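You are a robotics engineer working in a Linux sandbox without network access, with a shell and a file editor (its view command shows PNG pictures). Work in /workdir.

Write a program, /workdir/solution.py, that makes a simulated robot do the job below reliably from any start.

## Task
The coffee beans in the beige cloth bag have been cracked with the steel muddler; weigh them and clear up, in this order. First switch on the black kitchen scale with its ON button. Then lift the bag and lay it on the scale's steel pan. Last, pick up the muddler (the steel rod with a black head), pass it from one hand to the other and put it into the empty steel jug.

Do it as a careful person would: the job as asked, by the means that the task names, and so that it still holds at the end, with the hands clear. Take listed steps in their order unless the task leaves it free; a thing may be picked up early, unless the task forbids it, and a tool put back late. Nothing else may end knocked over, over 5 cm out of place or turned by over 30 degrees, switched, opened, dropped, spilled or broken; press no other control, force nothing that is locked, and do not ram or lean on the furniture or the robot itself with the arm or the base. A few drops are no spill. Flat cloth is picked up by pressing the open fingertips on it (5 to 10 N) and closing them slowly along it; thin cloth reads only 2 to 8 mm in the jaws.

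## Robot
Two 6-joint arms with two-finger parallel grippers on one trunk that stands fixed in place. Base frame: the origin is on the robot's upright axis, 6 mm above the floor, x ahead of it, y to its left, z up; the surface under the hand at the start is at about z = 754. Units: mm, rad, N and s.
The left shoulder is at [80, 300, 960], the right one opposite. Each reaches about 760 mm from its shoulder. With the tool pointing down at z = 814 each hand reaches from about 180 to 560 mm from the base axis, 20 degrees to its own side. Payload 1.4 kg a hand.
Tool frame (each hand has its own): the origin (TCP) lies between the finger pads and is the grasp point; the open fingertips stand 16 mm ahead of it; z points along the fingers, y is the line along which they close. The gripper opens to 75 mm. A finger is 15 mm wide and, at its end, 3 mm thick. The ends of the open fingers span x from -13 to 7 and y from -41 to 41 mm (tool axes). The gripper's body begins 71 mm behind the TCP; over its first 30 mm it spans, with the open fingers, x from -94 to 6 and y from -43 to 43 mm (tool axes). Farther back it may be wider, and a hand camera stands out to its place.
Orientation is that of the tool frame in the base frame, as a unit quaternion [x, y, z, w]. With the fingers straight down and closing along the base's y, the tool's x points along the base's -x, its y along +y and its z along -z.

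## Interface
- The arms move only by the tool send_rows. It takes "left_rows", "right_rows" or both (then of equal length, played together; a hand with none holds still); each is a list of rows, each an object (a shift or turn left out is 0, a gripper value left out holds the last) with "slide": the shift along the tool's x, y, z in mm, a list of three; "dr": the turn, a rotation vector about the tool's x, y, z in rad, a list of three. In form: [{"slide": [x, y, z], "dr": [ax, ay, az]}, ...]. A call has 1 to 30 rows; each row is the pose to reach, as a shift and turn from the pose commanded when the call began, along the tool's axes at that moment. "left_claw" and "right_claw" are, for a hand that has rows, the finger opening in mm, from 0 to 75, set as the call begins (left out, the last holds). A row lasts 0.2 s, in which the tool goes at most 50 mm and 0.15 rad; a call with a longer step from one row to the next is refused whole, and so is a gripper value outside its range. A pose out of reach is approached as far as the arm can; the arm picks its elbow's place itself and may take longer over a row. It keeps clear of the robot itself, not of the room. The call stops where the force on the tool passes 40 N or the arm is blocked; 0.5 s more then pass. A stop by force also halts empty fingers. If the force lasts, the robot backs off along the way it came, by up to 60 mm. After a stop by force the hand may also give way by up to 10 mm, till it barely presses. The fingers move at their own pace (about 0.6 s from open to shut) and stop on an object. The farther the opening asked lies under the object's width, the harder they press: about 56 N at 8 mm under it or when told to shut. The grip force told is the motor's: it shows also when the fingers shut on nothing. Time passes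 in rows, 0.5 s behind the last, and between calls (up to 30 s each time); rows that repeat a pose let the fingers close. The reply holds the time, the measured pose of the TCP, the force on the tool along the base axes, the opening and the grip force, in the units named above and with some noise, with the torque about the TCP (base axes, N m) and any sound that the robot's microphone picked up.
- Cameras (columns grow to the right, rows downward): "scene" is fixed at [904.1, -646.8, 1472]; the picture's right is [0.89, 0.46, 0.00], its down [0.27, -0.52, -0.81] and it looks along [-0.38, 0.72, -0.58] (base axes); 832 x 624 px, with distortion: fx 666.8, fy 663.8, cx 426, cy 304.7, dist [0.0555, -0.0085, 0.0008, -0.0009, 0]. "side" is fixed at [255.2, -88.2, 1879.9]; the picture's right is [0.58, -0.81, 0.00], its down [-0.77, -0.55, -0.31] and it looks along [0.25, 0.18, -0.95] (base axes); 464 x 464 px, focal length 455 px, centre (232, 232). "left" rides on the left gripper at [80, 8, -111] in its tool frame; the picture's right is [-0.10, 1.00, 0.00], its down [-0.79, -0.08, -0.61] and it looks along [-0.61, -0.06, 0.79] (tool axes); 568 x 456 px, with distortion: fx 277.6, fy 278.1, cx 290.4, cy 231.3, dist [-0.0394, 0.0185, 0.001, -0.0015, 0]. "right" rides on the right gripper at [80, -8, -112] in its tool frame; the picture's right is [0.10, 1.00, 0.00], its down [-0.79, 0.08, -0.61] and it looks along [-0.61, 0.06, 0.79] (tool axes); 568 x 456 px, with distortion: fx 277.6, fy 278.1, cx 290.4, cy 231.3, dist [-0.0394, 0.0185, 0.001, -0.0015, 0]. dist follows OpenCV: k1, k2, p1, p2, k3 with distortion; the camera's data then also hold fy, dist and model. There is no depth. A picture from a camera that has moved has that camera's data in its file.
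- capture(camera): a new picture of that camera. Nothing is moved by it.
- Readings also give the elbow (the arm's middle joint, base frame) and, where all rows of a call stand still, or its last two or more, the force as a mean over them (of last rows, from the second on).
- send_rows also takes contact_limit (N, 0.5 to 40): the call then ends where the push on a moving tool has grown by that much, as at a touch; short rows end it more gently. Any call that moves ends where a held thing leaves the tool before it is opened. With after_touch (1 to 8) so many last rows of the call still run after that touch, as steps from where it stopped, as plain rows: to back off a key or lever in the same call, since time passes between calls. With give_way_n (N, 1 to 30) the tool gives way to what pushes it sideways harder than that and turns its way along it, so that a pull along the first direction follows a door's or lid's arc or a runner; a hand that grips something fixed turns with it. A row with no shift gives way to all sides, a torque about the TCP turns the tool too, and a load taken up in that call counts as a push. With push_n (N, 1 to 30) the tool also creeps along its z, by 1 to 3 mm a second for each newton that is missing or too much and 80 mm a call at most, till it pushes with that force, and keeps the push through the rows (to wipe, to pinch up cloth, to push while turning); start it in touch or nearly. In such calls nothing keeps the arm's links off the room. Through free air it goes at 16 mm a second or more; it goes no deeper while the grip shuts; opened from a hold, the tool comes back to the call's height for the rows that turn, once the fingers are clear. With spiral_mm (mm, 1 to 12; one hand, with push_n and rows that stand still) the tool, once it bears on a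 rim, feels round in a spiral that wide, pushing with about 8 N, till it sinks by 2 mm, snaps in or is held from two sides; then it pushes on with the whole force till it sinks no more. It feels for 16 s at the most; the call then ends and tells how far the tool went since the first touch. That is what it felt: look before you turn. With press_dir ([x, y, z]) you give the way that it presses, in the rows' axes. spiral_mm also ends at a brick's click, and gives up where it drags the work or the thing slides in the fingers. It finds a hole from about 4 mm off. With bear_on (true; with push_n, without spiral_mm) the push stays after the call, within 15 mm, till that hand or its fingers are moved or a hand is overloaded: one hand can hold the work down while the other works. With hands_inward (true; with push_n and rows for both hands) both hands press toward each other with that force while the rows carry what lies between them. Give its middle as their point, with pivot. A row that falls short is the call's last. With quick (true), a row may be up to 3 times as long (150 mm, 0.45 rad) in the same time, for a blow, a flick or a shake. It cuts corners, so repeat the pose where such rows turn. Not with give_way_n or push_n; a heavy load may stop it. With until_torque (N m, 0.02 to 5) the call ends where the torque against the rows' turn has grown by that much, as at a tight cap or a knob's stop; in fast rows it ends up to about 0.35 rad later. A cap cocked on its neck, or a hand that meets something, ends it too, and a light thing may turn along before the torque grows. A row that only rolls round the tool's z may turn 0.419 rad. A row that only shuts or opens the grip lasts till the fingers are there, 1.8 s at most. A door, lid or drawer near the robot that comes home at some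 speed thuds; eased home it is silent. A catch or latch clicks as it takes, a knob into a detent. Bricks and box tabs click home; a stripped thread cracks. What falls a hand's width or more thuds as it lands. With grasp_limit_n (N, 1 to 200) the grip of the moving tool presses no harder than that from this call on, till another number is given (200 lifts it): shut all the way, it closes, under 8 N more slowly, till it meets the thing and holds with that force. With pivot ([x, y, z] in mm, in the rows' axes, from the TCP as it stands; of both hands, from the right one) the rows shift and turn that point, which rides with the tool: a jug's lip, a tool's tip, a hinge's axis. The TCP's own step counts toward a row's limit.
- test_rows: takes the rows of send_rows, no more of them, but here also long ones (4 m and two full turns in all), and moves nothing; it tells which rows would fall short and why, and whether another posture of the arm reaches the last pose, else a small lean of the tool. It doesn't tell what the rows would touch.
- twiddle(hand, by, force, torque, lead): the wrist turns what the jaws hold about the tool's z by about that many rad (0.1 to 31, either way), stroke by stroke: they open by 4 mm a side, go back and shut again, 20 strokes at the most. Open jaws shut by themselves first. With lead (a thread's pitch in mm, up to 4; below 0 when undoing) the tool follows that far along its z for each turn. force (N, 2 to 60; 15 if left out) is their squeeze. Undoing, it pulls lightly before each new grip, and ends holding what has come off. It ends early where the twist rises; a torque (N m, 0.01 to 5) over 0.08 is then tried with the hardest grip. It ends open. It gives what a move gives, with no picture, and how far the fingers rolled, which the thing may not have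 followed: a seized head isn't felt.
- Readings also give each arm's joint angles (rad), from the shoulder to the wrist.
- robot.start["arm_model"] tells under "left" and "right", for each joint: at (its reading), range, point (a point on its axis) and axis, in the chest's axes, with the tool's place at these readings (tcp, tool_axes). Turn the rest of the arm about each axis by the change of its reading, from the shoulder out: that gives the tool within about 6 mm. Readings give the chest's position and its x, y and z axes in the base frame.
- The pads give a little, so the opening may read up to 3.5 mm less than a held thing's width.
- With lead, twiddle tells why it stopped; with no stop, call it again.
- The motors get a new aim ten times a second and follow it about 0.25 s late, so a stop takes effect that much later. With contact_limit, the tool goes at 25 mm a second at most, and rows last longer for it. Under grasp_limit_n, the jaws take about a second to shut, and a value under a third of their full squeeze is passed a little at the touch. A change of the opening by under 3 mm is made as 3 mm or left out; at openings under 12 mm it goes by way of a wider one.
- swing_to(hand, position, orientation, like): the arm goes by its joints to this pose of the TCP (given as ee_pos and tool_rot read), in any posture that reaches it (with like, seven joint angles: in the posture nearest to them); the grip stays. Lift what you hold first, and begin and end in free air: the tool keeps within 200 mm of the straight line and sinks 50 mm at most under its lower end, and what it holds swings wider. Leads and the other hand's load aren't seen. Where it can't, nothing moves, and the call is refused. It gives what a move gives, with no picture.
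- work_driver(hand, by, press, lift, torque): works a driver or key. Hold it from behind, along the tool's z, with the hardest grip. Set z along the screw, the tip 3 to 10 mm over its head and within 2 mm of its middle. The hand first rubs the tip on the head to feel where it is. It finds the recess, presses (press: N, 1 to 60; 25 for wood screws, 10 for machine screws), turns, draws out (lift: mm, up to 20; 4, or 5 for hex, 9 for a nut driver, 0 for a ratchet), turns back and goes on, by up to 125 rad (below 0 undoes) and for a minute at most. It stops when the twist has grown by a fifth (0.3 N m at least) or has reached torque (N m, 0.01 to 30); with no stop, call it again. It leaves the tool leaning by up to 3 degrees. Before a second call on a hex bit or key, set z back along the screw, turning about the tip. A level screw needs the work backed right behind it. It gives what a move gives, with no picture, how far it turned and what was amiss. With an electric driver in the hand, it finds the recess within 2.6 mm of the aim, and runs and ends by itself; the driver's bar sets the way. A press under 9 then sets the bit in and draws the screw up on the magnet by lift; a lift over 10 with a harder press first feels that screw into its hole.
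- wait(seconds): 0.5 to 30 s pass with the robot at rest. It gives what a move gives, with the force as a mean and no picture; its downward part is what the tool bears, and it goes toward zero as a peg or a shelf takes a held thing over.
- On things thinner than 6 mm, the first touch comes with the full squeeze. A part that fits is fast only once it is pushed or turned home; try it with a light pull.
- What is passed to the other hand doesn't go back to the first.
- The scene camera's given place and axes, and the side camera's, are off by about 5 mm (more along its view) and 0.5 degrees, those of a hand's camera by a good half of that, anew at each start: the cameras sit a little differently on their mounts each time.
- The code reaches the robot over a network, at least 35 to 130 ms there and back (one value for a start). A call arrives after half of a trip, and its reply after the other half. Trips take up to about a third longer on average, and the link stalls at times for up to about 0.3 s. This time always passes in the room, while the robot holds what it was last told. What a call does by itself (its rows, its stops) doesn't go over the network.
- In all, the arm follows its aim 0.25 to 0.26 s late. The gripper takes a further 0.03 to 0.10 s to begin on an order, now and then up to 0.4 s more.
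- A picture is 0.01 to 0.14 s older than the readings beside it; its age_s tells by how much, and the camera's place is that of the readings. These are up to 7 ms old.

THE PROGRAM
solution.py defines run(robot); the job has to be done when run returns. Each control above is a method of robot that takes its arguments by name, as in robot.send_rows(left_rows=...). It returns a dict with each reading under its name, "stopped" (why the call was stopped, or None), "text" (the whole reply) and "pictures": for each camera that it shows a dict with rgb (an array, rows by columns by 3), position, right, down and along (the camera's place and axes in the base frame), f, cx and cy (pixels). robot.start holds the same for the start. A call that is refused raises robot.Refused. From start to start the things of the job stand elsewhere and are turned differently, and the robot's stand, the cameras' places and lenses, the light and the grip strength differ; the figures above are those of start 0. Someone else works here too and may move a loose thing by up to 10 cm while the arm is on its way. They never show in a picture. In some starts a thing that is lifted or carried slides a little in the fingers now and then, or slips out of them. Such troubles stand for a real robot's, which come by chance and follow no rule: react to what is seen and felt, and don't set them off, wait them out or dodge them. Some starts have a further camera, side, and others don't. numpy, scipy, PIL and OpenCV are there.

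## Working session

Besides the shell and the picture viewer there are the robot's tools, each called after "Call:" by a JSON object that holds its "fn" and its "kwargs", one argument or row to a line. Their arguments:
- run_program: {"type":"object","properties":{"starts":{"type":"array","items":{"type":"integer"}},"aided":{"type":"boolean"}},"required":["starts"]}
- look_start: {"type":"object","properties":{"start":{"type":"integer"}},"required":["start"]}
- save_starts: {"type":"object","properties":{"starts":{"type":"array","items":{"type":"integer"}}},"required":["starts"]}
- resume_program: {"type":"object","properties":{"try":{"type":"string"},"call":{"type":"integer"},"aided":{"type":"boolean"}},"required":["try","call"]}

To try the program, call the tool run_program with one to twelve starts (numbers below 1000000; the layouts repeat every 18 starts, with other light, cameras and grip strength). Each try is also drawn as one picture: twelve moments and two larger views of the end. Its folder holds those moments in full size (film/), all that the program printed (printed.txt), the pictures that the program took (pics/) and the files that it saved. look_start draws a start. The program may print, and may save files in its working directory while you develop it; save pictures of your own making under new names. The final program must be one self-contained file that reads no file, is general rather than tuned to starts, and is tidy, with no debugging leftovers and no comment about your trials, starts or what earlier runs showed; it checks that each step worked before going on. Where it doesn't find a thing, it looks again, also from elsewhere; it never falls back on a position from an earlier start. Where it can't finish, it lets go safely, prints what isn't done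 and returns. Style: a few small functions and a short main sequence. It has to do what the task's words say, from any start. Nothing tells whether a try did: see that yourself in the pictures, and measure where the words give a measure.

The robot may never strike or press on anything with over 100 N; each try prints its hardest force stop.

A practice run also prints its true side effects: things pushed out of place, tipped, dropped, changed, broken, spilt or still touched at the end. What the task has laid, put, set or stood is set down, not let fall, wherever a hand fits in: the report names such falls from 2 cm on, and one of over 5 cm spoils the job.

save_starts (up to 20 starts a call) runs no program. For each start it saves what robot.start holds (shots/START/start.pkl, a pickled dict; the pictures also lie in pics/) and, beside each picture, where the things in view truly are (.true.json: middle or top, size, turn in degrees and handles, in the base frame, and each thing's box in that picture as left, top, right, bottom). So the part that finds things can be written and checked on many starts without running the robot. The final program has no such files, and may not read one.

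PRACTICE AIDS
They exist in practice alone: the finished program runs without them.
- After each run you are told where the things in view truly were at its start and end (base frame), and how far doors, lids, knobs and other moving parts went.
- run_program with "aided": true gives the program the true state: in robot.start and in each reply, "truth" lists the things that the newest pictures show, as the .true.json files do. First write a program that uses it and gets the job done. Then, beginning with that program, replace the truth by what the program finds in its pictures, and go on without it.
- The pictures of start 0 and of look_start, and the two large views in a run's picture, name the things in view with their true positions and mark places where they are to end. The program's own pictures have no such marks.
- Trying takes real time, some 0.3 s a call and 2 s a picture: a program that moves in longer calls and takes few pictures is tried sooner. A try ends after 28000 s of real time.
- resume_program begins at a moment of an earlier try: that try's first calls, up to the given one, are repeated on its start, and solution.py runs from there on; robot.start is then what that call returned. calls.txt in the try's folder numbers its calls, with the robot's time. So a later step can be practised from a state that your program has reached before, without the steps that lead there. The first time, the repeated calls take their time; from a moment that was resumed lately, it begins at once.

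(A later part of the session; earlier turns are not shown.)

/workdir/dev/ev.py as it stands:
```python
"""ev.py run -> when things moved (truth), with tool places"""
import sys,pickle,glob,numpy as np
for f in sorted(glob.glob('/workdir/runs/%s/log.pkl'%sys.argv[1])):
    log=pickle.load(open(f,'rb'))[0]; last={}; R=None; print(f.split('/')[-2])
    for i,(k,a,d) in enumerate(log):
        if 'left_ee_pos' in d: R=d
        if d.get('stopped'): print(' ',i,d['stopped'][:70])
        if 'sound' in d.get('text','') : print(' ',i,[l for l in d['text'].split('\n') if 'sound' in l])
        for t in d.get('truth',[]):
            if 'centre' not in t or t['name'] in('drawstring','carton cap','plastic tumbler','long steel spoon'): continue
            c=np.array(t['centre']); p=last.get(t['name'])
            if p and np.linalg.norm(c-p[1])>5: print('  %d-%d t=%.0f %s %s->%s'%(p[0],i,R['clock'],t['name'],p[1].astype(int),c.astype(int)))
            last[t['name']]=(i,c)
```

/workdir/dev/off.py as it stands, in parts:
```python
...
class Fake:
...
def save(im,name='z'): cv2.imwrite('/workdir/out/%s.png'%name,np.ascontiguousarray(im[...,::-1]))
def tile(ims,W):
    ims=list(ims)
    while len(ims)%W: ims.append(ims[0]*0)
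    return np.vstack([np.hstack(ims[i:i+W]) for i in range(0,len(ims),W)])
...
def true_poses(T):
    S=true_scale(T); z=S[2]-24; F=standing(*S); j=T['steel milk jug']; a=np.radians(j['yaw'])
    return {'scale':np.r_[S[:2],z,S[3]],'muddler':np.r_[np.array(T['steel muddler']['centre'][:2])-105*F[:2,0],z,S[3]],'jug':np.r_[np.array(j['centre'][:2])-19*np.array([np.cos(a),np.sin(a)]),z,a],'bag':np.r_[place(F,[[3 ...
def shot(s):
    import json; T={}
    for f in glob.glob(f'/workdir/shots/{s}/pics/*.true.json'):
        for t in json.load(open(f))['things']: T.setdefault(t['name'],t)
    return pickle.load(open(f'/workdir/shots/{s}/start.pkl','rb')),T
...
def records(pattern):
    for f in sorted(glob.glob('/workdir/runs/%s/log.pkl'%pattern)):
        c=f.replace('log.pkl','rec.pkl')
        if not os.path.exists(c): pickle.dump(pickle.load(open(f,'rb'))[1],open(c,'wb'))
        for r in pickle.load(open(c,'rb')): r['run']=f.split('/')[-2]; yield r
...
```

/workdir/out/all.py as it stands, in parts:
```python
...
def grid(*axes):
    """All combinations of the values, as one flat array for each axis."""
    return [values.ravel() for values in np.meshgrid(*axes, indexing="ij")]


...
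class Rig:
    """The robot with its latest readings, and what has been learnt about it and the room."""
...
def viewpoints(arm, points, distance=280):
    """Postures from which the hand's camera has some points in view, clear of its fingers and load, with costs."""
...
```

Call:
{"fn": "run_program", "kwargs": {
  "starts": [48,49,50,51,52,53,56,60,62,63,65,38],
  "aided": true
}}

```text
start 48: the program ran to its end; ended at 307 s after 204 calls; force stops 0; side effects: none; picture: runs/021_start48/film.png
truly, at the start (base frame, mm): power button middle [316.0, 120.0, 767.0], slid to -0.0 (shut 0.0, open 1.0); cloth bag middle [794.0, 312.0, 781.0]; scale pan top [422.0, 69.0, 774.0], turned -92.0 degrees; steel muddler middle [510.0, -174.0, 763.0], turned -92.0 degrees; steel milk jug middle [453.0, 311.0, 805.0], turned 29.0 degrees; kitchen scale middle [392.0, 70.0, 762.0], turned -92.0 degrees; grey plastic tub middle [605.0, -449.0, 811.0], turned -92.0 degrees; tare button middle [313.0, 24.0, 767.0], slid to -0.0 (shut 0.0, open 1.0); dish rack middle [644.0, -515.0, 823.0], turned -92.0 degrees; long steel spoon middle [710.0, -439.0, 818.0], turned -92.0 degrees; blue-handled spoon middle [732.0, -402.0, 838.0], turned 88.0 degrees; drawstring middle [723.0, 383.0, 758.0]; steel drain tray middle [645.0, -529.0, 758.0], turned -92.0 degrees; green plastic spoon middle [761.0, -400.0, 827.0], turned 88.0 degrees; long steel spoon middle [688.0, -592.0, 760.0], turned -127.0 degrees; round wooden board middle [811.0, 259.0, 763.0], turned -92.0 degrees
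truly, at the end (base frame, mm): power button middle [316.0, 120.0, 767.0], slid to -0.0 (shut 0.0, open 1.0); cloth bag middle [425.0, 78.0, 791.0]; scale pan top [422.0, 69.0, 774.0], turned -92.0 degrees; steel muddler middle [416.0, 303.0, 859.0], turned -76.0 degrees; steel milk jug middle [453.0, 311.0, 805.0], turned 29.0 degrees; tall glass middle [260.0, -666.0, 825.0], turned -92.0 degrees; drawstring middle [353.0, 110.0, 779.0]; grey plastic tub middle [605.0, -449.0, 811.0], turned -92.0 degrees; kitchen scale middle [392.0, 70.0, 762.0], turned -92.0 degrees; tare button middle [313.0, 24.0, 767.0], slid to -0.0 (shut 0.0, open 1.0)
truly, parts that move: power button slides from 0 (shut) to 1 (open) mm: -0 at the start, -0 to 1.1 on the way, -0 at the end; tare button slides from 0 (shut) to 1 (open) mm: -0 at the start, -0 to -0 on the way, -0 at the end; wire clasp turns from 0 (shut) to 100 (open) degrees: -0 at the start, -0 to -0 on the way, -0 at the end; swing stopper turns from 0 (shut) to 110 (open) degrees: 0 at the start, 0 to 0 on the way, 0 at the end; whisk turns from 0 (shut) to 360 (open) degrees: 0.1 at the start, 0.1 to 0.1 on the way, 0.1 at the end
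Done.

start 49: the program ran to its end; ended at 297 s after 208 calls; force stops 0; side effects: none; picture: runs/021_start49/film.png
truly, at the start (base frame, mm): power button middle [343.0, 112.0, 786.0], slid to -0.0 (shut 0.0, open 1.0); cloth bag middle [790.0, 368.0, 800.0]; scale pan top [456.0, 76.0, 794.0], turned -84.0 degrees; steel muddler middle [576.0, -153.0, 782.0], turned -84.0 degrees; steel milk jug middle [457.0, 418.0, 825.0], turned -48.0 degrees; kitchen scale middle [426.0, 72.0, 782.0], turned -84.0 degrees; tare button middle [353.0, 16.0, 786.0], slid to -0.0 (shut 0.0, open 1.0); grey plastic tub middle [707.0, -412.0, 830.0], turned -84.0 degrees; drawstring middle [710.0, 428.0, 777.0]; tall glass middle [396.0, -675.0, 845.0], turned -84.0 degrees; dish rack middle [755.0, -472.0, 842.0], turned -84.0 degrees; long steel spoon middle [811.0, -388.0, 838.0], turned -84.0 degrees; steel drain tray middle [759.0, -486.0, 778.0], turned -84.0 degrees; blue-handled spoon middle [827.0, -349.0, 857.0], turned 96.0 degrees; round wooden board middle [815.0, 318.0, 782.0], turned -84.0 degrees
truly, at the end (base frame, mm): power button middle [343.0, 112.0, 786.0], slid to -0.0 (shut 0.0, open 1.0); cloth bag middle [457.0, 81.0, 811.0]; scale pan top [456.0, 76.0, 794.0], turned -84.0 degrees; steel muddler middle [425.0, 426.0, 879.0], turned -51.0 degrees; steel milk jug middle [457.0, 418.0, 825.0], turned -48.0 degrees; tall glass middle [396.0, -675.0, 845.0], turned -84.0 degrees; drawstring middle [375.0, 118.0, 795.0]; kitchen scale middle [426.0, 72.0, 782.0], turned -84.0 degrees; tare button middle [353.0, 16.0, 786.0], slid to -0.0 (shut 0.0, open 1.0)
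truly, parts that move: power button slides from 0 (shut) to 1 (open) mm: -0 at the start, -0 to 1.2 on the way, -0 at the end; tare button slides from 0 (shut) to 1 (open) mm: -0 at the start, -0 to -0 on the way, -0 at the end; frother button slides from 0 (shut) to 1 (open) mm: -0 at the start, -0 to -0 on the way, -0 at the end; wire clasp turns from 0 (shut) to 100 (open) degrees: -0 at the start, -0 to -0 on the way, -0 at the end; swing stopper turns from 0 (shut) to 110 (open) degrees: 0 at the start, 0 to 0 on the way, 0 at the end
Done.

start 50: the program ran to its end; ended at 309 s after 198 calls; force stops 0; side effects: none; picture: runs/021_start50/film.png
truly, at the start (base frame, mm): power button middle [337.0, 106.0, 777.0], slid to -0.0 (shut 0.0, open 1.0); cloth bag middle [782.0, 367.0, 791.0]; scale pan top [450.0, 72.0, 784.0], turned -83.0 degrees; steel muddler middle [573.0, -155.0, 773.0], turned -83.0 degrees; steel milk jug middle [385.0, 270.0, 815.0], turned -119.0 degrees; kitchen scale middle [420.0, 68.0, 772.0], turned -83.0 degrees; tare button middle [348.0, 11.0, 777.0], slid to -0.0 (shut 0.0, open 1.0); grey plastic tub middle [707.0, -413.0, 821.0], turned -83.0 degrees; drawstring middle [700.0, 426.0, 768.0]; dish rack middle [756.0, -473.0, 833.0], turned -83.0 degrees; long steel spoon middle [810.0, -388.0, 828.0], turned -83.0 degrees; steel drain tray middle [759.0, -487.0, 768.0], turned -83.0 degrees; round wooden board middle [806.0, 317.0, 773.0], turned -83.0 degrees
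truly, at the end (base frame, mm): power button middle [337.0, 106.0, 777.0], slid to -0.0 (shut 0.0, open 1.0); cloth bag middle [455.0, 79.0, 802.0]; scale pan top [450.0, 72.0, 784.0], turned -83.0 degrees; steel muddler middle [372.0, 284.0, 870.0], turned -87.0 degrees; steel milk jug middle [385.0, 270.0, 815.0], turned -119.0 degrees; tall glass middle [399.0, -680.0, 835.0], turned -83.0 degrees; drawstring middle [389.0, 113.0, 792.0]; kitchen scale middle [420.0, 68.0, 772.0], turned -83.0 degrees
truly, parts that move: power button slides from 0 (shut) to 1 (open) mm: -0 at the start, -0 to 1.2 on the way, -0 at the end; tare button slides from 0 (shut) to 1 (open) mm: -0 at the start, -0 to -0 on the way, -0 at the end; wire clasp turns from 0 (shut) to 100 (open) degrees: -0 at the start, -0 to -0 on the way, -0 at the end; swing stopper turns from 0 (shut) to 110 (open) degrees: 0 at the start, 0 to 0 on the way, 0 at the end; whisk turns from 0 (shut) to 360 (open) degrees: 0.1 at the start, 0.1 to 0.1 on the way, 0.1 at the end
Done.

start 51: the program ran to its end; ended at 306 s after 206 calls; force stops 0; side effects: none; picture: runs/021_start51/film.png
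truly, at the start (base frame, mm): power button middle [340.0, -122.0, 775.0], slid to -0.0 (shut 0.0, open 1.0); cloth bag middle [829.0, -285.0, 789.0]; scale pan top [388.0, -230.0, 782.0], turned -132.0 degrees; steel muddler middle [297.0, -471.0, 771.0], turned -132.0 degrees; steel milk jug middle [541.0, 16.0, 813.0], turned -172.0 degrees; kitchen scale middle [366.0, -210.0, 770.0], turned -132.0 degrees; tare button middle [276.0, -193.0, 775.0], slid to -0.0 (shut 0.0, open 1.0); clear plastic cup middle [615.0, -531.0, 807.0], turned -112.0 degrees; filter plate middle [611.0, -652.0, 880.0], turned -132.0 degrees; coffee drip filter middle [611.0, -652.0, 923.0], turned -132.0 degrees; measuring jug middle [602.0, -635.0, 817.0], turned 118.0 degrees; filter lid middle [611.0, -652.0, 980.0], turned -132.0 degrees; round wooden board middle [808.0, -337.0, 771.0], turned -132.0 degrees
truly, at the end (base frame, mm): cloth bag middle [376.0, -214.0, 797.0]; scale pan top [388.0, -230.0, 782.0], turned -132.0 degrees; steel muddler middle [543.0, 33.0, 867.0], turned -88.0 degrees; steel milk jug middle [541.0, 16.0, 813.0], turned -172.0 degrees; tare button middle [276.0, -193.0, 775.0], slid to -0.0 (shut 0.0, open 1.0); kitchen scale middle [366.0, -210.0, 770.0], turned -132.0 degrees; drawstring middle [323.0, -167.0, 783.0]; grey plastic tub middle [191.0, -742.0, 819.0], turned -132.0 degrees; blue-handled spoon middle [319.0, -789.0, 846.0], turned 48.0 degrees; clear plastic cup middle [615.0, -531.0, 807.0], turned -112.0 degrees; filter lid middle [611.0, -652.0, 980.0], turned -132.0 degrees
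truly, parts that move: power button slides from 0 (shut) to 1 (open) mm: -0 at the start, -0 to 1.2 on the way, -0 at the end; tare button slides from 0 (shut) to 1 (open) mm: -0 at the start, -0 to -0 on the way, -0 at the end; wire clasp turns from 0 (shut) to 100 (open) degrees: -0 at the start, -0 to -0 on the way, -0 at the end; swing stopper turns from 0 (shut) to 110 (open) degrees: 0 at the start, 0 to 0 on the way, 0 at the end; frother button slides from 0 (shut) to 1 (open) mm: -0 at the start, -0 to -0 on the way, -0 at the end
Done.

start 52: the program ran to its end; ended at 379 s after 165 calls; force stops 0; side effects: none; picture: runs/021_start52/film.png
truly, at the start (base frame, mm): power button middle [274.0, -199.0, 783.0], slid to -0.0 (shut 0.0, open 1.0); cloth bag middle [750.0, -396.0, 797.0]; scale pan top [314.0, -310.0, 790.0], turned -136.0 degrees; steel muddler middle [207.0, -545.0, 779.0], turned -136.0 degrees; steel milk jug middle [606.0, -56.0, 821.0], turned -169.0 degrees; kitchen scale middle [293.0, -288.0, 778.0], turned -136.0 degrees; tare button middle [205.0, -265.0, 783.0], slid to -0.0 (shut 0.0, open 1.0); clear plastic cup middle [520.0, -627.0, 816.0], turned -116.0 degrees; drawstring middle [748.0, -296.0, 774.0]; round wooden board middle [725.0, -446.0, 779.0], turned -136.0 degrees
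truly, at the end (base frame, mm): power button middle [274.0, -199.0, 783.0], slid to -0.0 (shut 0.0, open 1.0); cloth bag middle [750.0, -396.0, 797.0]; scale pan top [314.0, -310.0, 790.0], turned -136.0 degrees; steel muddler middle [207.0, -545.0, 779.0], turned -136.0 degrees; steel milk jug middle [606.0, -56.0, 821.0], turned -169.0 degrees; kitchen scale middle [293.0, -288.0, 778.0], turned -136.0 degrees; tare button middle [205.0, -265.0, 783.0], slid to -0.0 (shut 0.0, open 1.0); clear plastic cup middle [520.0, -627.0, 816.0], turned -116.0 degrees; filter lid middle [507.0, -747.0, 988.0], turned -136.0 degrees; coffee drip filter middle [507.0, -747.0, 932.0], turned -136.0 degrees
truly, parts that move: power button slides from 0 (shut) to 1 (open) mm: -0 at the start, -0 to -0 on the way, -0 at the end; tare button slides from 0 (shut) to 1 (open) mm: -0 at the start, -0 to -0 on the way, -0 at the end
get_bearings: out of reach
get_bearings: out of reach
get_bearings: out of reach
get_bearings: out of reach
get_bearings: out of reach
get_bearings: out of reach
Not done: find the things; switch the scale on; lay the bag on the pan; pass the muddler over and put it into the jug

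start 53: the program ran to its end; ended at 300 s after 198 calls; force stops 0; side effects: none; picture: runs/021_start53/film.png
truly, at the start (base frame, mm): power button middle [372.0, 77.0, 784.0], slid to -0.0 (shut 0.0, open 1.0); cloth bag middle [815.0, 339.0, 798.0]; scale pan top [485.0, 42.0, 791.0], turned -83.0 degrees; steel muddler middle [608.0, -184.0, 780.0], turned -83.0 degrees; steel milk jug middle [515.0, 240.0, 822.0], turned -74.0 degrees; kitchen scale middle [455.0, 39.0, 779.0], turned -83.0 degrees; tare button middle [383.0, -18.0, 784.0], slid to -0.0 (shut 0.0, open 1.0); drawstring middle [734.0, 398.0, 775.0]; grey plastic tub middle [743.0, -442.0, 828.0], turned -83.0 degrees; tall glass middle [435.0, -709.0, 842.0], turned -83.0 degrees; dish rack middle [792.0, -501.0, 840.0], turned -83.0 degrees
truly, at the end (base frame, mm): power button middle [372.0, 77.0, 784.0], slid to -0.0 (shut 0.0, open 1.0); cloth bag middle [481.0, 40.0, 810.0]; scale pan top [485.0, 42.0, 791.0], turned -83.0 degrees; steel muddler middle [489.0, 260.0, 876.0], turned -83.0 degrees; steel milk jug middle [515.0, 240.0, 822.0], turned -74.0 degrees; tall glass middle [435.0, -709.0, 842.0], turned -83.0 degrees; drawstring middle [399.0, 66.0, 794.0]; tare button middle [383.0, -18.0, 784.0], slid to -0.0 (shut 0.0, open 1.0)
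truly, parts that move: power button slides from 0 (shut) to 1 (open) mm: -0 at the start, -0 to 1.2 on the way, -0 at the end; tare button slides from 0 (shut) to 1 (open) mm: -0 at the start, -0 to -0 on the way, -0 at the end; wire clasp turns from 0 (shut) to 100 (open) degrees: -0 at the start, -0 to -0 on the way, -0 at the end; swing stopper turns from 0 (shut) to 110 (open) degrees: 0 at the start, 0 to 0 on the way, 0 at the end; frother button slides from 0 (shut) to 1 (open) mm: -0 at the start, -0 to -0 on the way, -0 at the end
Done.

start 56: the program ran to its end; ended at 275 s after 112 calls; force stops 0; side effects: none; picture: runs/021_start56/film.png
truly, at the start (base frame, mm): power button middle [227.0, -178.0, 770.0], slid to -0.0 (shut 0.0, open 1.0); cloth bag middle [695.0, -394.0, 784.0]; scale pan top [263.0, -291.0, 777.0], turned -138.0 degrees; steel muddler middle [147.0, -521.0, 766.0], turned -138.0 degrees; steel milk jug middle [474.0, -133.0, 808.0], turned 8.0 degrees; kitchen scale middle [243.0, -268.0, 765.0], turned -138.0 degrees; tare button middle [156.0, -242.0, 770.0], slid to -0.0 (shut 0.0, open 1.0); drawstring middle [697.0, -294.0, 761.0]; clear plastic cup middle [456.0, -615.0, 803.0], turned -118.0 degrees; round wooden board middle [669.0, -443.0, 766.0], turned -138.0 degrees; filter plate middle [439.0, -735.0, 875.0], turned -138.0 degrees; coffee drip filter middle [439.0, -735.0, 919.0], turned -138.0 degrees; measuring jug middle [431.0, -717.0, 812.0], turned 112.0 degrees; filter lid middle [439.0, -735.0, 975.0], turned -138.0 degrees
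truly, at the end (base frame, mm): power button middle [227.0, -178.0, 770.0], slid to -0.0 (shut 0.0, open 1.0); cloth bag middle [695.0, -394.0, 784.0]; scale pan top [263.0, -291.0, 777.0], turned -138.0 degrees; steel muddler middle [147.0, -521.0, 766.0], turned -138.0 degrees; steel milk jug middle [474.0, -133.0, 808.0], turned 8.0 degrees; kitchen scale middle [243.0, -268.0, 765.0], turned -138.0 degrees; tare button middle [156.0, -242.0, 770.0], slid to -0.0 (shut 0.0, open 1.0); clear plastic cup middle [456.0, -615.0, 803.0], turned -118.0 degrees; filter lid middle [439.0, -735.0, 975.0], turned -138.0 degrees; coffee drip filter middle [439.0, -735.0, 919.0], turned -138.0 degrees; filter plate middle [439.0, -735.0, 875.0], turned -138.0 degrees; measuring jug middle [431.0, -717.0, 812.0], turned 112.0 degrees
truly, parts that move: power button slides from 0 (shut) to 1 (open) mm: -0 at the start, -0 to -0 on the way, -0 at the end; tare button slides from 0 (shut) to 1 (open) mm: -0 at the start, -0 to -0 on the way, -0 at the end; swing stopper turns from 0 (shut) to 110 (open) degrees: 0 at the start, 0 to 0 on the way, 0 at the end; wire clasp turns from 0 (shut) to 100 (open) degrees: -0 at the start, -0 to -0 on the way, -0 at the end; frother button slides from 0 (shut) to 1 (open) mm: -0 at the start, -0 to -0 on the way, -0 at the end
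get_bearings: out of reach
get_bearings: out of reach
get_bearings: out of reach
get_bearings: out of reach
get_bearings: out of reach
get_bearings: out of reach
Not done: find the things; switch the scale on; lay the bag on the pan; pass the muddler over and put it into the jug

start 60: the program ran to its end; ended at 374 s after 167 calls; force stops 0; side effects: none; picture: runs/021_start60/film.png
truly, at the start (base frame, mm): power button middle [279.0, -149.0, 782.0], slid to -0.0 (shut 0.0, open 1.0); cloth bag middle [734.0, -390.0, 796.0]; scale pan top [308.0, -263.0, 789.0], turned -142.0 degrees; steel muddler middle [180.0, -487.0, 778.0], turned -142.0 degrees; steel milk jug middle [426.0, -89.0, 820.0], turned 98.0 degrees; kitchen scale middle [290.0, -239.0, 777.0], turned -142.0 degrees; tare button middle [204.0, -208.0, 782.0], slid to -0.0 (shut 0.0, open 1.0); clear plastic cup middle [484.0, -598.0, 815.0], turned -122.0 degrees; round wooden board middle [705.0, -437.0, 778.0], turned -142.0 degrees; drawstring middle [742.0, -290.0, 773.0]; filter plate middle [459.0, -717.0, 887.0], turned -142.0 degrees; measuring jug middle [453.0, -698.0, 824.0], turned 108.0 degrees; coffee drip filter middle [459.0, -717.0, 931.0], turned -142.0 degrees; filter lid middle [459.0, -717.0, 987.0], turned -142.0 degrees
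truly, at the end (base frame, mm): power button middle [279.0, -149.0, 782.0], slid to -0.0 (shut 0.0, open 1.0); cloth bag middle [734.0, -390.0, 796.0]; scale pan top [308.0, -263.0, 789.0], turned -142.0 degrees; steel muddler middle [180.0, -487.0, 778.0], turned -142.0 degrees; steel milk jug middle [426.0, -89.0, 820.0], turned 98.0 degrees; kitchen scale middle [290.0, -239.0, 777.0], turned -142.0 degrees; tare button middle [204.0, -208.0, 782.0], slid to -0.0 (shut 0.0, open 1.0); clear plastic cup middle [484.0, -598.0, 815.0], turned -122.0 degrees; filter lid middle [459.0, -717.0, 987.0], turned -142.0 degrees; coffee drip filter middle [459.0, -717.0, 931.0], turned -142.0 degrees; filter plate middle [459.0, -717.0, 887.0], turned -142.0 degrees; measuring jug middle [453.0, -698.0, 824.0], turned 108.0 degrees; blue-handled spoon middle [148.0, -804.0, 853.0], turned 38.0 degrees; grey plastic tub middle [31.0, -736.0, 826.0], turned -142.0 degrees
truly, parts that move: power button slides from 0 (shut) to 1 (open) mm: -0 at the start, -0 to -0 on the way, -0 at the end; tare button slides from 0 (shut) to 1 (open) mm: -0 at the start, -0 to -0 on the way, -0 at the end
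get_bearings: out of reach
get_bearings: out of reach
get_bearings: out of reach
get_bearings: out of reach
get_bearings: out of reach
get_bearings: out of reach
Not done: find the things; switch the scale on; lay the bag on the pan; pass the muddler over and put it into the jug

start 62: the program ran to its end; ended at 335 s after 218 calls; force stops 0; side effects: none; picture: runs/021_start62/film.png
truly, at the start (base frame, mm): power button middle [188.0, 334.0, 782.0], slid to -0.0 (shut 0.0, open 1.0); cloth bag middle [408.0, 799.0, 795.0]; scale pan top [301.0, 368.0, 789.0], turned -49.0 degrees; steel muddler middle [530.0, 250.0, 777.0], turned -49.0 degrees; steel milk jug middle [78.0, 577.0, 820.0], turned -143.0 degrees; kitchen scale middle [278.0, 349.0, 777.0], turned -49.0 degrees; tare button middle [251.0, 261.0, 782.0], slid to -0.0 (shut 0.0, open 1.0); tall glass middle [681.0, -282.0, 840.0], turned -49.0 degrees; clear plastic cup middle [627.0, 559.0, 814.0], turned -29.0 degrees; filter plate middle [747.0, 540.0, 887.0], turned -49.0 degrees; measuring jug middle [729.0, 533.0, 824.0], turned -159.0 degrees; coffee drip filter middle [747.0, 540.0, 930.0], turned -49.0 degrees; filter lid middle [747.0, 540.0, 987.0], turned -49.0 degrees; grey plastic tub middle [786.0, 112.0, 826.0], turned -49.0 degrees
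truly, at the end (base frame, mm): power button middle [188.0, 334.0, 782.0], slid to -0.0 (shut 0.0, open 1.0); cloth bag middle [297.0, 362.0, 808.0]; scale pan top [301.0, 368.0, 789.0], turned -49.0 degrees; steel muddler middle [83.0, 572.0, 869.0], turned 4.0 degrees; steel milk jug middle [78.0, 577.0, 820.0], turned -143.0 degrees; drawstring middle [294.0, 455.0, 788.0]; kitchen scale middle [278.0, 349.0, 777.0], turned -49.0 degrees
truly, parts that move: power button slides from 0 (shut) to 1 (open) mm: -0 at the start, -0 to 1.2 on the way, -0 at the end; tare button slides from 0 (shut) to 1 (open) mm: -0 at the start, -0 to -0 on the way, -0 at the end; wire clasp turns from 0 (shut) to 100 (open) degrees: -0 at the start, -0 to -0 on the way, -0 at the end; swing stopper turns from 0 (shut) to 110 (open) degrees: 0 at the start, 0 to 0 on the way, 0 at the end; frother button slides from 0 (shut) to 1 (open) mm: -0 at the start, -0 to -0 on the way, -0 at the end; whisk turns from 0 (shut) to 360 (open) degrees: 0.1 at the start, 0.1 to 0.1 on the way, 0.1 at the end
put_away: the muddler seems to have been moved
Done.

start 63: the program ran to its end; ended at 288 s after 197 calls; force stops 0; side effects: none; picture: runs/021_start63/film.png
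truly, at the start (base frame, mm): power button middle [273.0, -173.0, 773.0], slid to -0.0 (shut 0.0, open 1.0); cloth bag middle [742.0, -386.0, 787.0]; scale pan top [309.0, -286.0, 781.0], turned -138.0 degrees; steel muddler middle [194.0, -517.0, 769.0], turned -138.0 degrees; steel milk jug middle [431.0, -194.0, 812.0], turned -55.0 degrees; kitchen scale middle [289.0, -263.0, 769.0], turned -138.0 degrees; tare button middle [202.0, -237.0, 773.0], slid to -0.0 (shut 0.0, open 1.0); clear plastic cup middle [505.0, -609.0, 806.0], turned -118.0 degrees; drawstring middle [744.0, -286.0, 764.0]; round wooden board middle [716.0, -435.0, 769.0], turned -138.0 degrees; filter plate middle [488.0, -729.0, 879.0], turned -138.0 degrees; coffee drip filter middle [488.0, -729.0, 922.0], turned -138.0 degrees; measuring jug middle [480.0, -711.0, 815.0], turned 112.0 degrees; filter lid middle [488.0, -729.0, 978.0], turned -138.0 degrees
truly, at the end (base frame, mm): power button middle [273.0, -173.0, 773.0], slid to -0.0 (shut 0.0, open 1.0); cloth bag middle [312.0, -276.0, 795.0]; scale pan top [309.0, -286.0, 781.0], turned -138.0 degrees; steel muddler middle [405.0, -157.0, 865.0], turned -126.0 degrees; steel milk jug middle [431.0, -194.0, 812.0], turned -55.0 degrees; kitchen scale middle [289.0, -263.0, 769.0], turned -138.0 degrees; drawstring middle [236.0, -231.0, 779.0]; tare button middle [202.0, -237.0, 773.0], slid to -0.0 (shut 0.0, open 1.0); clear plastic cup middle [505.0, -609.0, 806.0], turned -118.0 degrees; filter lid middle [488.0, -729.0, 978.0], turned -138.0 degrees; coffee drip filter middle [488.0, -729.0, 922.0], turned -138.0 degrees; filter plate middle [488.0, -729.0, 879.0], turned -138.0 degrees; measuring jug middle [480.0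, -711.0, 815.0], turned 112.0 degrees
truly, parts that move: power button slides from 0 (shut) to 1 (open) mm: -0 at the start, -0 to 1.2 on the way, -0 at the end; tare button slides from 0 (shut) to 1 (open) mm: -0 at the start, -0 to -0 on the way, -0 at the end; wire clasp turns from 0 (shut) to 100 (open) degrees: -0 at the start, -0 to -0 on the way, -0 at the end; swing stopper turns from 0 (shut) to 110 (open) degrees: 0 at the start, 0 to 0 on the way, 0 at the end; frother button slides from 0 (shut) to 1 (open) mm: -0 at the start, -0 to -0 on the way, -0 at the end
Done.

start 65: the program ran to its end; ended at 309 s after 199 calls; force stops 0; side effects: none; picture: runs/021_start65/film.png
truly, at the start (base frame, mm): power button middle [274.0, -147.0, 771.0], slid to -0.0 (shut 0.0, open 1.0); cloth bag middle [770.0, -285.0, 785.0]; scale pan top [327.0, -253.0, 778.0], turned -129.0 degrees; steel muddler middle [249.0, -499.0, 767.0], turned -129.0 degrees; steel milk jug middle [554.0, 35.0, 809.0], turned 12.0 degrees; kitchen scale middle [304.0, -234.0, 766.0], turned -129.0 degrees; tare button middle [213.0, -222.0, 771.0], slid to -0.0 (shut 0.0, open 1.0); clear plastic cup middle [570.0, -542.0, 804.0], turned -109.0 degrees; round wooden board middle [752.0, -338.0, 767.0], turned -129.0 degrees; drawstring middle [756.0, -186.0, 762.0]; filter plate middle [572.0, -663.0, 876.0], turned -129.0 degrees; coffee drip filter middle [572.0, -663.0, 920.0], turned -129.0 degrees; measuring jug middle [562.0, -647.0, 813.0], turned 121.0 degrees; filter lid middle [572.0, -663.0, 976.0], turned -129.0 degrees
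truly, at the end (base frame, mm): cloth bag middle [315.0, -229.0, 793.0]; scale pan top [327.0, -253.0, 778.0], turned -129.0 degrees; steel muddler middle [513.0, 35.0, 864.0], turned -117.0 degrees; steel milk jug middle [553.0, 34.0, 809.0], turned 11.0 degrees; tare button middle [213.0, -222.0, 771.0], slid to -0.0 (shut 0.0, open 1.0); drawstring middle [235.0, -208.0, 781.0]; kitchen scale middle [304.0, -234.0, 766.0], turned -129.0 degrees; clear plastic cup middle [570.0, -542.0, 804.0], turned -109.0 degrees; grey plastic tub middle [157.0, -775.0, 815.0], turned -129.0 degrees; filter lid middle [572.0, -663.0, 976.0], turned -129.0 degrees; coffee drip filter middle [572.0, -663.0, 920.0], turned -129.0 degrees; blue-handled spoon middle [287.0, -815.0, 842.0], turned 51.0 degrees; filter plate middle [572.0, -663.0, 876.0], turned -129.0 degrees
truly, parts that move: power button slides from 0 (shut) to 1 (open) mm: -0 at the start, -0 to 1.2 on the way, -0 at the end; tare button slides from 0 (shut) to 1 (open) mm: -0 at the start, -0 to -0 on the way, -0 at the end; wire clasp turns from 0 (shut) to 100 (open) degrees: -0 at the start, -0 to -0 on the way, -0 at the end; swing stopper turns from 0 (shut) to 110 (open) degrees: 0 at the start, 0 to 0 on the way, 0 at the end; frother button slides from 0 (shut) to 1 (open) mm: -0 at the start, -0 to -0 on the way, -0 at the end
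Done.

start 38: the program ran to its end; ended at 362 s after 216 calls; force stops 0; side effects: none; picture: runs/021_start38/film.png
truly, at the start (base frame, mm): power button middle [227.0, -178.0, 770.0], slid to -0.0 (shut 0.0, open 1.0); cloth bag middle [695.0, -394.0, 784.0]; scale pan top [263.0, -291.0, 777.0], turned -138.0 degrees; steel muddler middle [147.0, -521.0, 766.0], turned -138.0 degrees; steel milk jug middle [474.0, -133.0, 808.0], turned 8.0 degrees; kitchen scale middle [243.0, -268.0, 765.0], turned -138.0 degrees; drawstring middle [697.0, -294.0, 761.0]; clear plastic cup middle [456.0, -615.0, 803.0], turned -118.0 degrees; round wooden board middle [669.0, -443.0, 766.0], turned -138.0 degrees; filter plate middle [439.0, -735.0, 875.0], turned -138.0 degrees; coffee drip filter middle [439.0, -735.0, 919.0], turned -138.0 degrees; measuring jug middle [431.0, -717.0, 812.0], turned 112.0 degrees; filter lid middle [439.0, -735.0, 975.0], turned -138.0 degrees
truly, at the end (base frame, mm): power button middle [227.0, -178.0, 770.0], slid to -0.0 (shut 0.0, open 1.0); cloth bag middle [260.0, -297.0, 791.0]; scale pan top [263.0, -291.0, 777.0], turned -138.0 degrees; steel muddler middle [442.0, -120.0, 862.0], turned -139.0 degrees; steel milk jug middle [474.0, -133.0, 808.0], turned 8.0 degrees; kitchen scale middle [243.0, -268.0, 765.0], turned -138.0 degrees; drawstring middle [359.0, -305.0, 766.0]; tare button middle [156.0, -242.0, 770.0], slid to -0.0 (shut 0.0, open 1.0); clear plastic cup middle [456.0, -615.0, 803.0], turned -118.0 degrees; filter lid middle [439.0, -735.0, 975.0], turned -138.0 degrees; coffee drip filter middle [439.0, -735.0, 919.0], turned -138.0 degrees; filter plate middle [439.0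, -735.0, 875.0], turned -138.0 degrees; measuring jug middle [431.0, -717.0, 812.0], turned 112.0 degrees
truly, parts that move: power button slides from 0 (shut) to 1 (open) mm: -0 at the start, -0 to 1.2 on the way, -0 at the end; tare button slides from 0 (shut) to 1 (open) mm: -0 at the start, -0 to -0 on the way, -0 at the end; swing stopper turns from 0 (shut) to 110 (open) degrees: 0 at the start, 0 to 0 on the way, 0 at the end; wire clasp turns from 0 (shut) to 100 (open) degrees: -0 at the start, -0 to -0 on the way, -0 at the end; frother button slides from 0 (shut) to 1 (open) mm: -0 at the start, -0 to -0 on the way, -0 at the end
get_bearings: out of reach
Done.
```

```bash
cd /workdir/runs; for s in 52 56 60 38; do echo == $s; grep -v "plan\|fit " 021_start$s/notes.txt | head -14 | cut -c1-330; done; echo; grep -B6 -A6 TROUBLE 021_start62/notes.txt | cut -c1-200
```

```text
== 52
6 hints scale [0.78, 306.06, -295.43] [0.68, 293.07, -311.83] [0.59, 269.93, -272.34] [0.55, 257.6, -336.21] [1.0, 320.98, -305.42] [0.66, 1019.14, -331.77] [0.57, 992.98, -384.17] [0.54, 292.1, -104.88]
8 measure scale left 0.91 [321.06, -300.52, 758.0, 5.4]
34 hints jug [0.56, 623.21, -52.1] [0.47, 880.13, -321.52] [0.42, 859.58, -293.37] [0.36, 919.27, -109.8] [0.52, 625.24, -51.1] [0.47, 955.2, -475.78] [0.43, 988.1, -128.64] [0.4, 1008.16, 25.1]
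34 TROUBLE out of reach
36 measure scale left 1.0 [310.8, -312.76, 764.91, 5.47]
61 hints jug [0.55, 623.35, -52.77] [0.46, 879.78, -321.91] [0.43, 858.67, -294.24] [0.37, 918.94, -110.37] [0.53, 625.41, -51.93] [0.43, 988.1, -129.97] [0.42, 980.78, -14.57] [0.41, 1009.12, 25.02]
61 TROUBLE out of reach
63 measure scale left 1.0 [309.81, -314.77, 764.7, 5.44]
87 hints jug [0.56, 623.43, -53.02] [0.45, 879.88, -322.83] [0.44, 858.81, -293.6] [0.37, 919.06, -110.63] [0.53, 625.76, -52.31] [0.47, 990.83, -137.23] [0.44, 891.32, -113.84] [0.4, 1009.16, 24.38]
87 TROUBLE out of reach
89 measure scale left 1.0 [310.17, -314.26, 764.48, 5.44]
113 hints jug [0.55, 623.48, -53.18] [0.46, 879.81, -323.46] [0.41, 874.73, -64.85] [0.36, 919.24, -111.09] [0.53, 625.79, -52.59] [0.44, 988.4, -131.04] [0.44, 891.39, -114.12] [0.39, 1009.94, 24.39]
113 TROUBLE out of reach
115 measure scale left 1.0 [312.09, -313.37, 764.45, 5.47]
== 56
6 hints scale [0.95, 252.88, -294.89] [0.62, -4.4, -765.31] [0.59, 772.77, -264.94] [0.58, -117.98, -584.97] [0.9, 266.21, -284.57] [0.85, 252.25, -290.16] [0.76, 175.87, -612.5] [0.74, 922.83, -330.22]
8 measure scale left 0.72 [280.12, -232.41, 758.0, 5.14]
10 measure scale left 0.73 [284.2, -230.04, 758.0, 5.16]
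12 measure scale left 0.73 [280.41, -230.74, 758.0, 5.13]
15 measure scale right 0.47 [83.47, -812.55, 758.0, 0.8]
17 measure scale right 0.62 [971.77, -303.86, 758.0, 3.79]
19 measure scale right 0.47 [-42.5, -782.32, 758.0, 0.8]
20 TROUBLE out of reach
24 hints scale [0.95, 253.07, -294.74] [0.62, -4.09, -765.73] [0.59, -120.85, -587.41] [0.58, 772.64, -264.84] [0.9, 266.0, -284.66] [0.86, 252.31, -290.19] [0.78, 177.43, -615.68] [0.75, 922.9, -333.19]
26 measure scale left 0.74 [279.96, -231.47, 758.0, 5.14]
28 measure scale left 0.73 [282.23, -228.89, 758.0, 5.14]
30 measure scale left 0.73 [281.39, -230.45, 758.0, 5.14]
33 measure scale right 0.46 [17.57, -817.27, 758.0, 3.77]
35 measure scale right 0.63 [973.18, -304.75, 758.0, 3.79]
== 60
6 hints scale [0.86, 312.04, -256.1] [0.64, 962.48, -367.45] [0.62, 774.43, 425.13] [0.6, 202.42, -70.21] [0.92, 311.16, -257.62] [0.87, 300.39, -268.73] [0.6, -264.4, -457.81] [0.48, 459.06, -835.45]
8 measure scale left 0.82 [319.06, -249.17, 758.0, 5.39]
33 hints jug [0.47, 1003.34, -60.24] [0.45, 937.43, -168.3] [0.44, 905.99, -180.57] [0.42, 896.91, -511.17] [0.46, 248.7, -471.85] [0.42, 576.19, -724.83] [0.42, 163.99, -793.51] [0.4, 664.25, -673.39]
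33 TROUBLE out of reach
35 measure scale left 0.94 [309.64, -266.06, 765.04, 5.4]
59 hints jug [0.48, 1008.1, -57.75] [0.48, 1328.59, -288.52] [0.44, 955.83, -234.05] [0.44, 938.57, -168.64] [0.48, 248.13, -471.88] [0.42, 163.75, -793.99] [0.41, 664.58, -673.94] [0.39, 238.26, -200.81]
59 TROUBLE out of reach
61 measure scale left 0.96 [311.17, -262.13, 764.73, 5.44]
86 hints jug [0.48, 1328.9, -288.95] [0.48, 1002.2, -62.76] [0.45, 956.11, -234.26] [0.41, 926.64, -382.61] [0.42, 248.23, -471.48] [0.42, 665.04, -674.21] [0.41, 164.02, -793.03] [0.41, 238.66, -200.08]
86 TROUBLE out of reach
88 measure scale left 0.96 [311.55, -261.53, 764.31, 5.44]
113 hints jug [0.49, 1329.19, -289.22] [0.47, 1006.46, -59.92] [0.45, 938.85, -169.26] [0.45, 956.23, -234.59] [0.48, 249.61, -470.75] [0.42, 165.13, -792.81] [0.41, 664.56, -674.76] [0.41, 238.48, -200.05]
113 TROUBLE out of reach
115 measure scale left 0.95 [310.71, -264.01, 763.99, 5.41]
== 38
6 hints scale [0.95, 268.05, -284.88] [0.66, 880.35, -613.86] [0.66, -97.53, -845.58] [0.65, 1038.12, -466.28] [0.91, 267.24, -290.65] [0.82, 932.59, -335.68] [0.63, 128.73, -563.25] [0.6, 1223.98, -459.46]
8 measure scale left 0.72 [277.92, -230.53, 758.0, 5.14]
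10 measure scale left 0.71 [278.11, -232.6, 758.0, 5.14]
13 measure scale right 0.63 [976.71, -301.49, 758.0, 3.78]
15 measure scale right 0.55 [1021.63, -631.8, 758.0, 4.82]
17 measure scale right 0.47 [-166.36, -874.34, 758.0, 5.37]
19 measure scale right 0.5 [245.41, -530.46, 758.0, 0.68]
20 TROUBLE out of reach
24 hints scale [0.96, 264.63, -285.9] [0.67, 880.55, -613.9] [0.65, 1038.11, -466.27] [0.65, -98.23, -845.66] [0.9, 265.07, -292.51] [0.82, 932.41, -335.36] [0.63, 125.53, -560.28] [0.6, 1223.59, -459.28]
26 measure scale left 0.75 [283.17, -250.02, 758.0, 5.43]
52 hints jug [0.75, 457.49, -134.44] [0.5, 895.84, -444.59] [0.46, 939.34, -113.91] [0.46, 666.66, -663.9] [0.51, 864.45, -446.75] [0.49, 905.23, -477.19] [0.45, 1018.35, -219.15] [0.44, 949.05, -106.42]
54 measure jug right 0.84 [456.04, -132.18, 753.21, 0.12]
59 hints muddler [0.91, 80.07, -432.7] [0.87, 64.66, -446.42] [0.82, 107.68, -424.18] [0.82, -230.45, -825.99] [0.68, 338.39, -114.72] [0.67, 130.49, -845.2] [0.64, -56.47, -599.27] [0.63, -252.59, -26.59]
61 measure muddler right 0.99 [80.43, -439.35, 753.21, 5.42]

136 hover muddler scene 0.86 [-12.55, -5.86, 0.0, -0.03]
137 hover muddler side 1.0 [-8.98, -9.57, -0.0, -0.01]
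138 hover muddler left 0.55 [-25.85, -0.06, -0.0, -0.17]
139 hover muddler right 0.56 [17.36, 18.38, 0.0, -0.04]
143 hover muddler scene 0.77 [-25.46, -4.82, 0.0, -0.1]
144 hover muddler side 0.84 [-25.15, -6.91, -0.0, -0.09]
145 TROUBLE the muddler seems to have been moved
146 plan 0.74 1696 [-0.1, 0.44, 1.12, 1.26, -0.0, 0.48]
148 measure muddler left 0.92 [447.11, 179.85, 760.95, 0.71]
148 plan 0.44 1688 [1.37, -0.27, 1.65, 1.43, -0.04, -0.05]
150 measure jug left 0.91 [90.32, 590.5, 760.95, 3.82]
151 plan 2.36 1593 [0.87, 0.31, 1.3, 0.74, 0.01, -0.04]
153 measure muddler right 0.82 [455.49, 186.77, 760.95, 0.74]
```

```bash
cd /workdir/dev; export OMP_NUM_THREADS=1; python3 ev.py 021_start62; cat calls.py; python3 calls.py 021_start62 130 146 'steel muddler' 1; grep -n "measure muddler" ../runs/021_start62/notes.txt; cat > g9.py <<'EOF'
from off import *
import off
d,T=shot(16); rig=Rig(Fake(d)); P=true_poses(T)
for out,swing in zip(*grid([250,330,560],[.3,-.7,1.3])):
  for arm in rig.arms.values():
    t=np.array([60 + out * np.cos(swing), (300 + out * np.sin(swing)) * arm.side, rig.table])
    j,c=viewpoints(arm,t[None],520); print(out,swing,arm.name,np.isfinite(c).sum(),np.isnan(c).sum(),np.nanmin(c))
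ims=[r['picture']['rgb'] for r in records('021_start56') if r['tag']=='measure'][:1]+[cv2.resize(r['picture']['rgb'],(568,456)) for r in records('021_start60') if r['tag']=='fixed'][2:4]
save(tile(ims,3))
EOF
python3 g9.py
```

```text
021_start62
  97-98 t=157 cloth bag [408 800 796]->[410 793 814]
  98-99 t=163 cloth bag [410 793 814]->[383 757 936]
  100-101 t=170 cloth bag [382 757 936]->[299 376 930]
  106-107 t=172 cloth bag [299 376 930]->[299 375 879]
  108-109 t=175 cloth bag [301 373 878]->[300 373 835]
  118-119 t=181 cloth bag [302 373 834]->[303 373 814]
  119-120 t=182 cloth bag [303 373 814]->[305 372 806]
  120-121 t=183 cloth bag [305 372 806]->[301 366 808]
  121-122 t=186 cloth bag [301 366 808]->[297 362 808]
  176-177 t=278 steel muddler [528 253 778]->[497 243 863]
  177-178 t=284 steel muddler [497 243 863]->[430 191 901]
  178-179 t=284 steel muddler [430 191 901]->[429 191 919]
  189-190 t=296 steel muddler [429 192 917]->[430 194 912]
  192-193 t=311 steel muddler [430 194 912]->[ 144  551 1018]
  193-194 t=313 steel muddler [ 144  551 1018]->[  90  562 1011]
  199-200 t=314 steel muddler [  90  562 1011]->[ 87 561 984]
  200-201 t=315 steel muddler [ 87 561 984]->[ 87 567 988]
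  201-202 t=317 steel muddler [ 87 567 988]->[ 87 566 949]
  202-203 t=319 steel muddler [ 87 566 949]->[ 88 577 876]
  208-209 t=322 steel muddler [ 89 578 874]->[ 90 587 874]
  211-212 t=324 steel muddler [ 90 587 874]->[ 83 572 869]
"""calls.py run a b thing -> calls with readings and truth;  pictures of the listed extra calls"""
import sys,pickle,glob,numpy as np,cv2
log=pickle.load(open(sorted(glob.glob('/workdir/runs/%s/log.pkl'%sys.argv[1]))[-1],'rb'))[0]; r=lambda x:np.round(x).astype(int).tolist()
for i in range(int(sys.argv[2]),int(sys.argv[3])):
    k,a,d=log[i]; t=[t for t in d.get('truth',[]) if sys.argv[4] in t['name']]; t=(r(t[0]['centre']),t[0].get('tilt',t[0].get('top_z'))) if t else ''
    if k=='send_rows':
        n='left' if 'left_rows' in a else 'right'; print(i,'%.1f'%d['clock'],n[0],len(a[n+'_rows']),a.get(n+'_claw',''),r(d[n+'_ee_pos']),'F',r(d[n+'_ft_force']),'gap',d['left_finger_gap'],d['right_finger_gap'],'grip',r(d[n+'_grip_force']),*t)
    else: print(i,a.get('camera',k),*t)
ims=[cv2.resize(list(log[int(i)][2]['pictures'].values())[0]['rgb'],(520,416),interpolation=cv2.INTER_AREA) for i in sys.argv[5:]]
if ims:
    while len(ims)%3: ims.append(ims[0]*0)
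    cv2.imwrite('/workdir/out/z.png',np.vstack([np.hstack(ims[i:i+3]) for i in range(0,len(ims),3)])[...,::-1])
130 left [530, 250, 777] 90
131 204.1 l 14  [242, 400, 998] F [2, 2, 2] gap 71.7 75.0 grip 0 [530, 250, 777] 90
132 209.4 r 22  [376, 70, 997] F [-4, -5, -2] gap 71.7 75.0 grip 0 [530, 250, 777] 90
133 right [530, 250, 777] 90
134 211.2 r 1 70 [376, 71, 998] F [-3, -4, -1] gap 71.7 70.0 grip 0 [530, 250, 777] 90
135 214.0 r 10  [491, 218, 909] F [-7, -10, 0] gap 71.7 70.0 grip 0 [530, 250, 777] 90
136 scene [530, 250, 777] 90
137 side [530, 250, 777] 90
138 left [530, 250, 777] 90
139 right [530, 250, 777] 90
140 219.0 r 8  [491, 221, 834] F [-6, -6, 2] gap 71.7 70.0 grip 0 [530, 250, 777] 90
141 219.7 r 1  [489, 221, 824] F [-7, -10, 1] gap 71.7 70.0 grip 0 [530, 250, 777] 90
142 221.1 r 4  [489, 222, 789] F [0, 0, 1] gap 71.7 70.0 grip 0 [530, 250, 777] 90
143 scene [530, 250, 777] 90
144 side [530, 250, 777] 90
145 225.5 r 13  [489, 218, 888] F [0, 0, -3] gap 71.7 70.0 grip 0 [530, 250, 777] 90
20:44 measure muddler left 0.92 [446.11, 178.76, 760.93, 0.71]
65:128 measure muddler left 0.93 [446.49, 179.33, 760.95, 0.71]
69:133 measure muddler right 0.81 [456.23, 187.4, 760.95, 0.74]
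79:148 measure muddler left 0.92 [447.11, 179.85, 760.95, 0.71]
83:153 measure muddler right 0.82 [455.49, 186.77, 760.95, 0.74]
250 0.3 left 0 0 inf
250 0.3 right 0 0 inf
250 -0.7 left 0 0 inf
250 -0.7 right 0 0 inf
250 1.3 left 0 0 inf
250 1.3 right 0 0 inf
330 0.3 left 57 0 0.8490521074625111
330 0.3 right 57 0 0.8485972100913479
330 -0.7 left 53 0 0.8496167925497946
330 -0.7 right 56 0 0.8491467759339442
330 1.3 left 53 0 0.8599012041752951
330 1.3 right 53 0 0.859273344057474
560 0.3 left 173 0 0.6134270514278726
560 0.3 right 173 0 0.612207139073027
560 -0.7 left 180 0 0.6138829738742665
560 -0.7 right 181 0 0.6126683591514125
560 1.3 left 172 0 0.6239261347899885
560 1.3 right 172 0 0.622558582050259Traceback (most recent call last):
  File "/workdir/dev/calls.py", line 9, in <module>
    ims=[cv2.resize(list(log[int(i)][2]['pictures'].values())[0]['rgb'],(520,416),interpolation=cv2.INTER_AREA) for i in sys.argv[5:]]
                    ~~~~~~~~~~~~~~~~~~~~~~~~~~~~~~~~~~~~~~~~~^^^
IndexError: list index out of range
```

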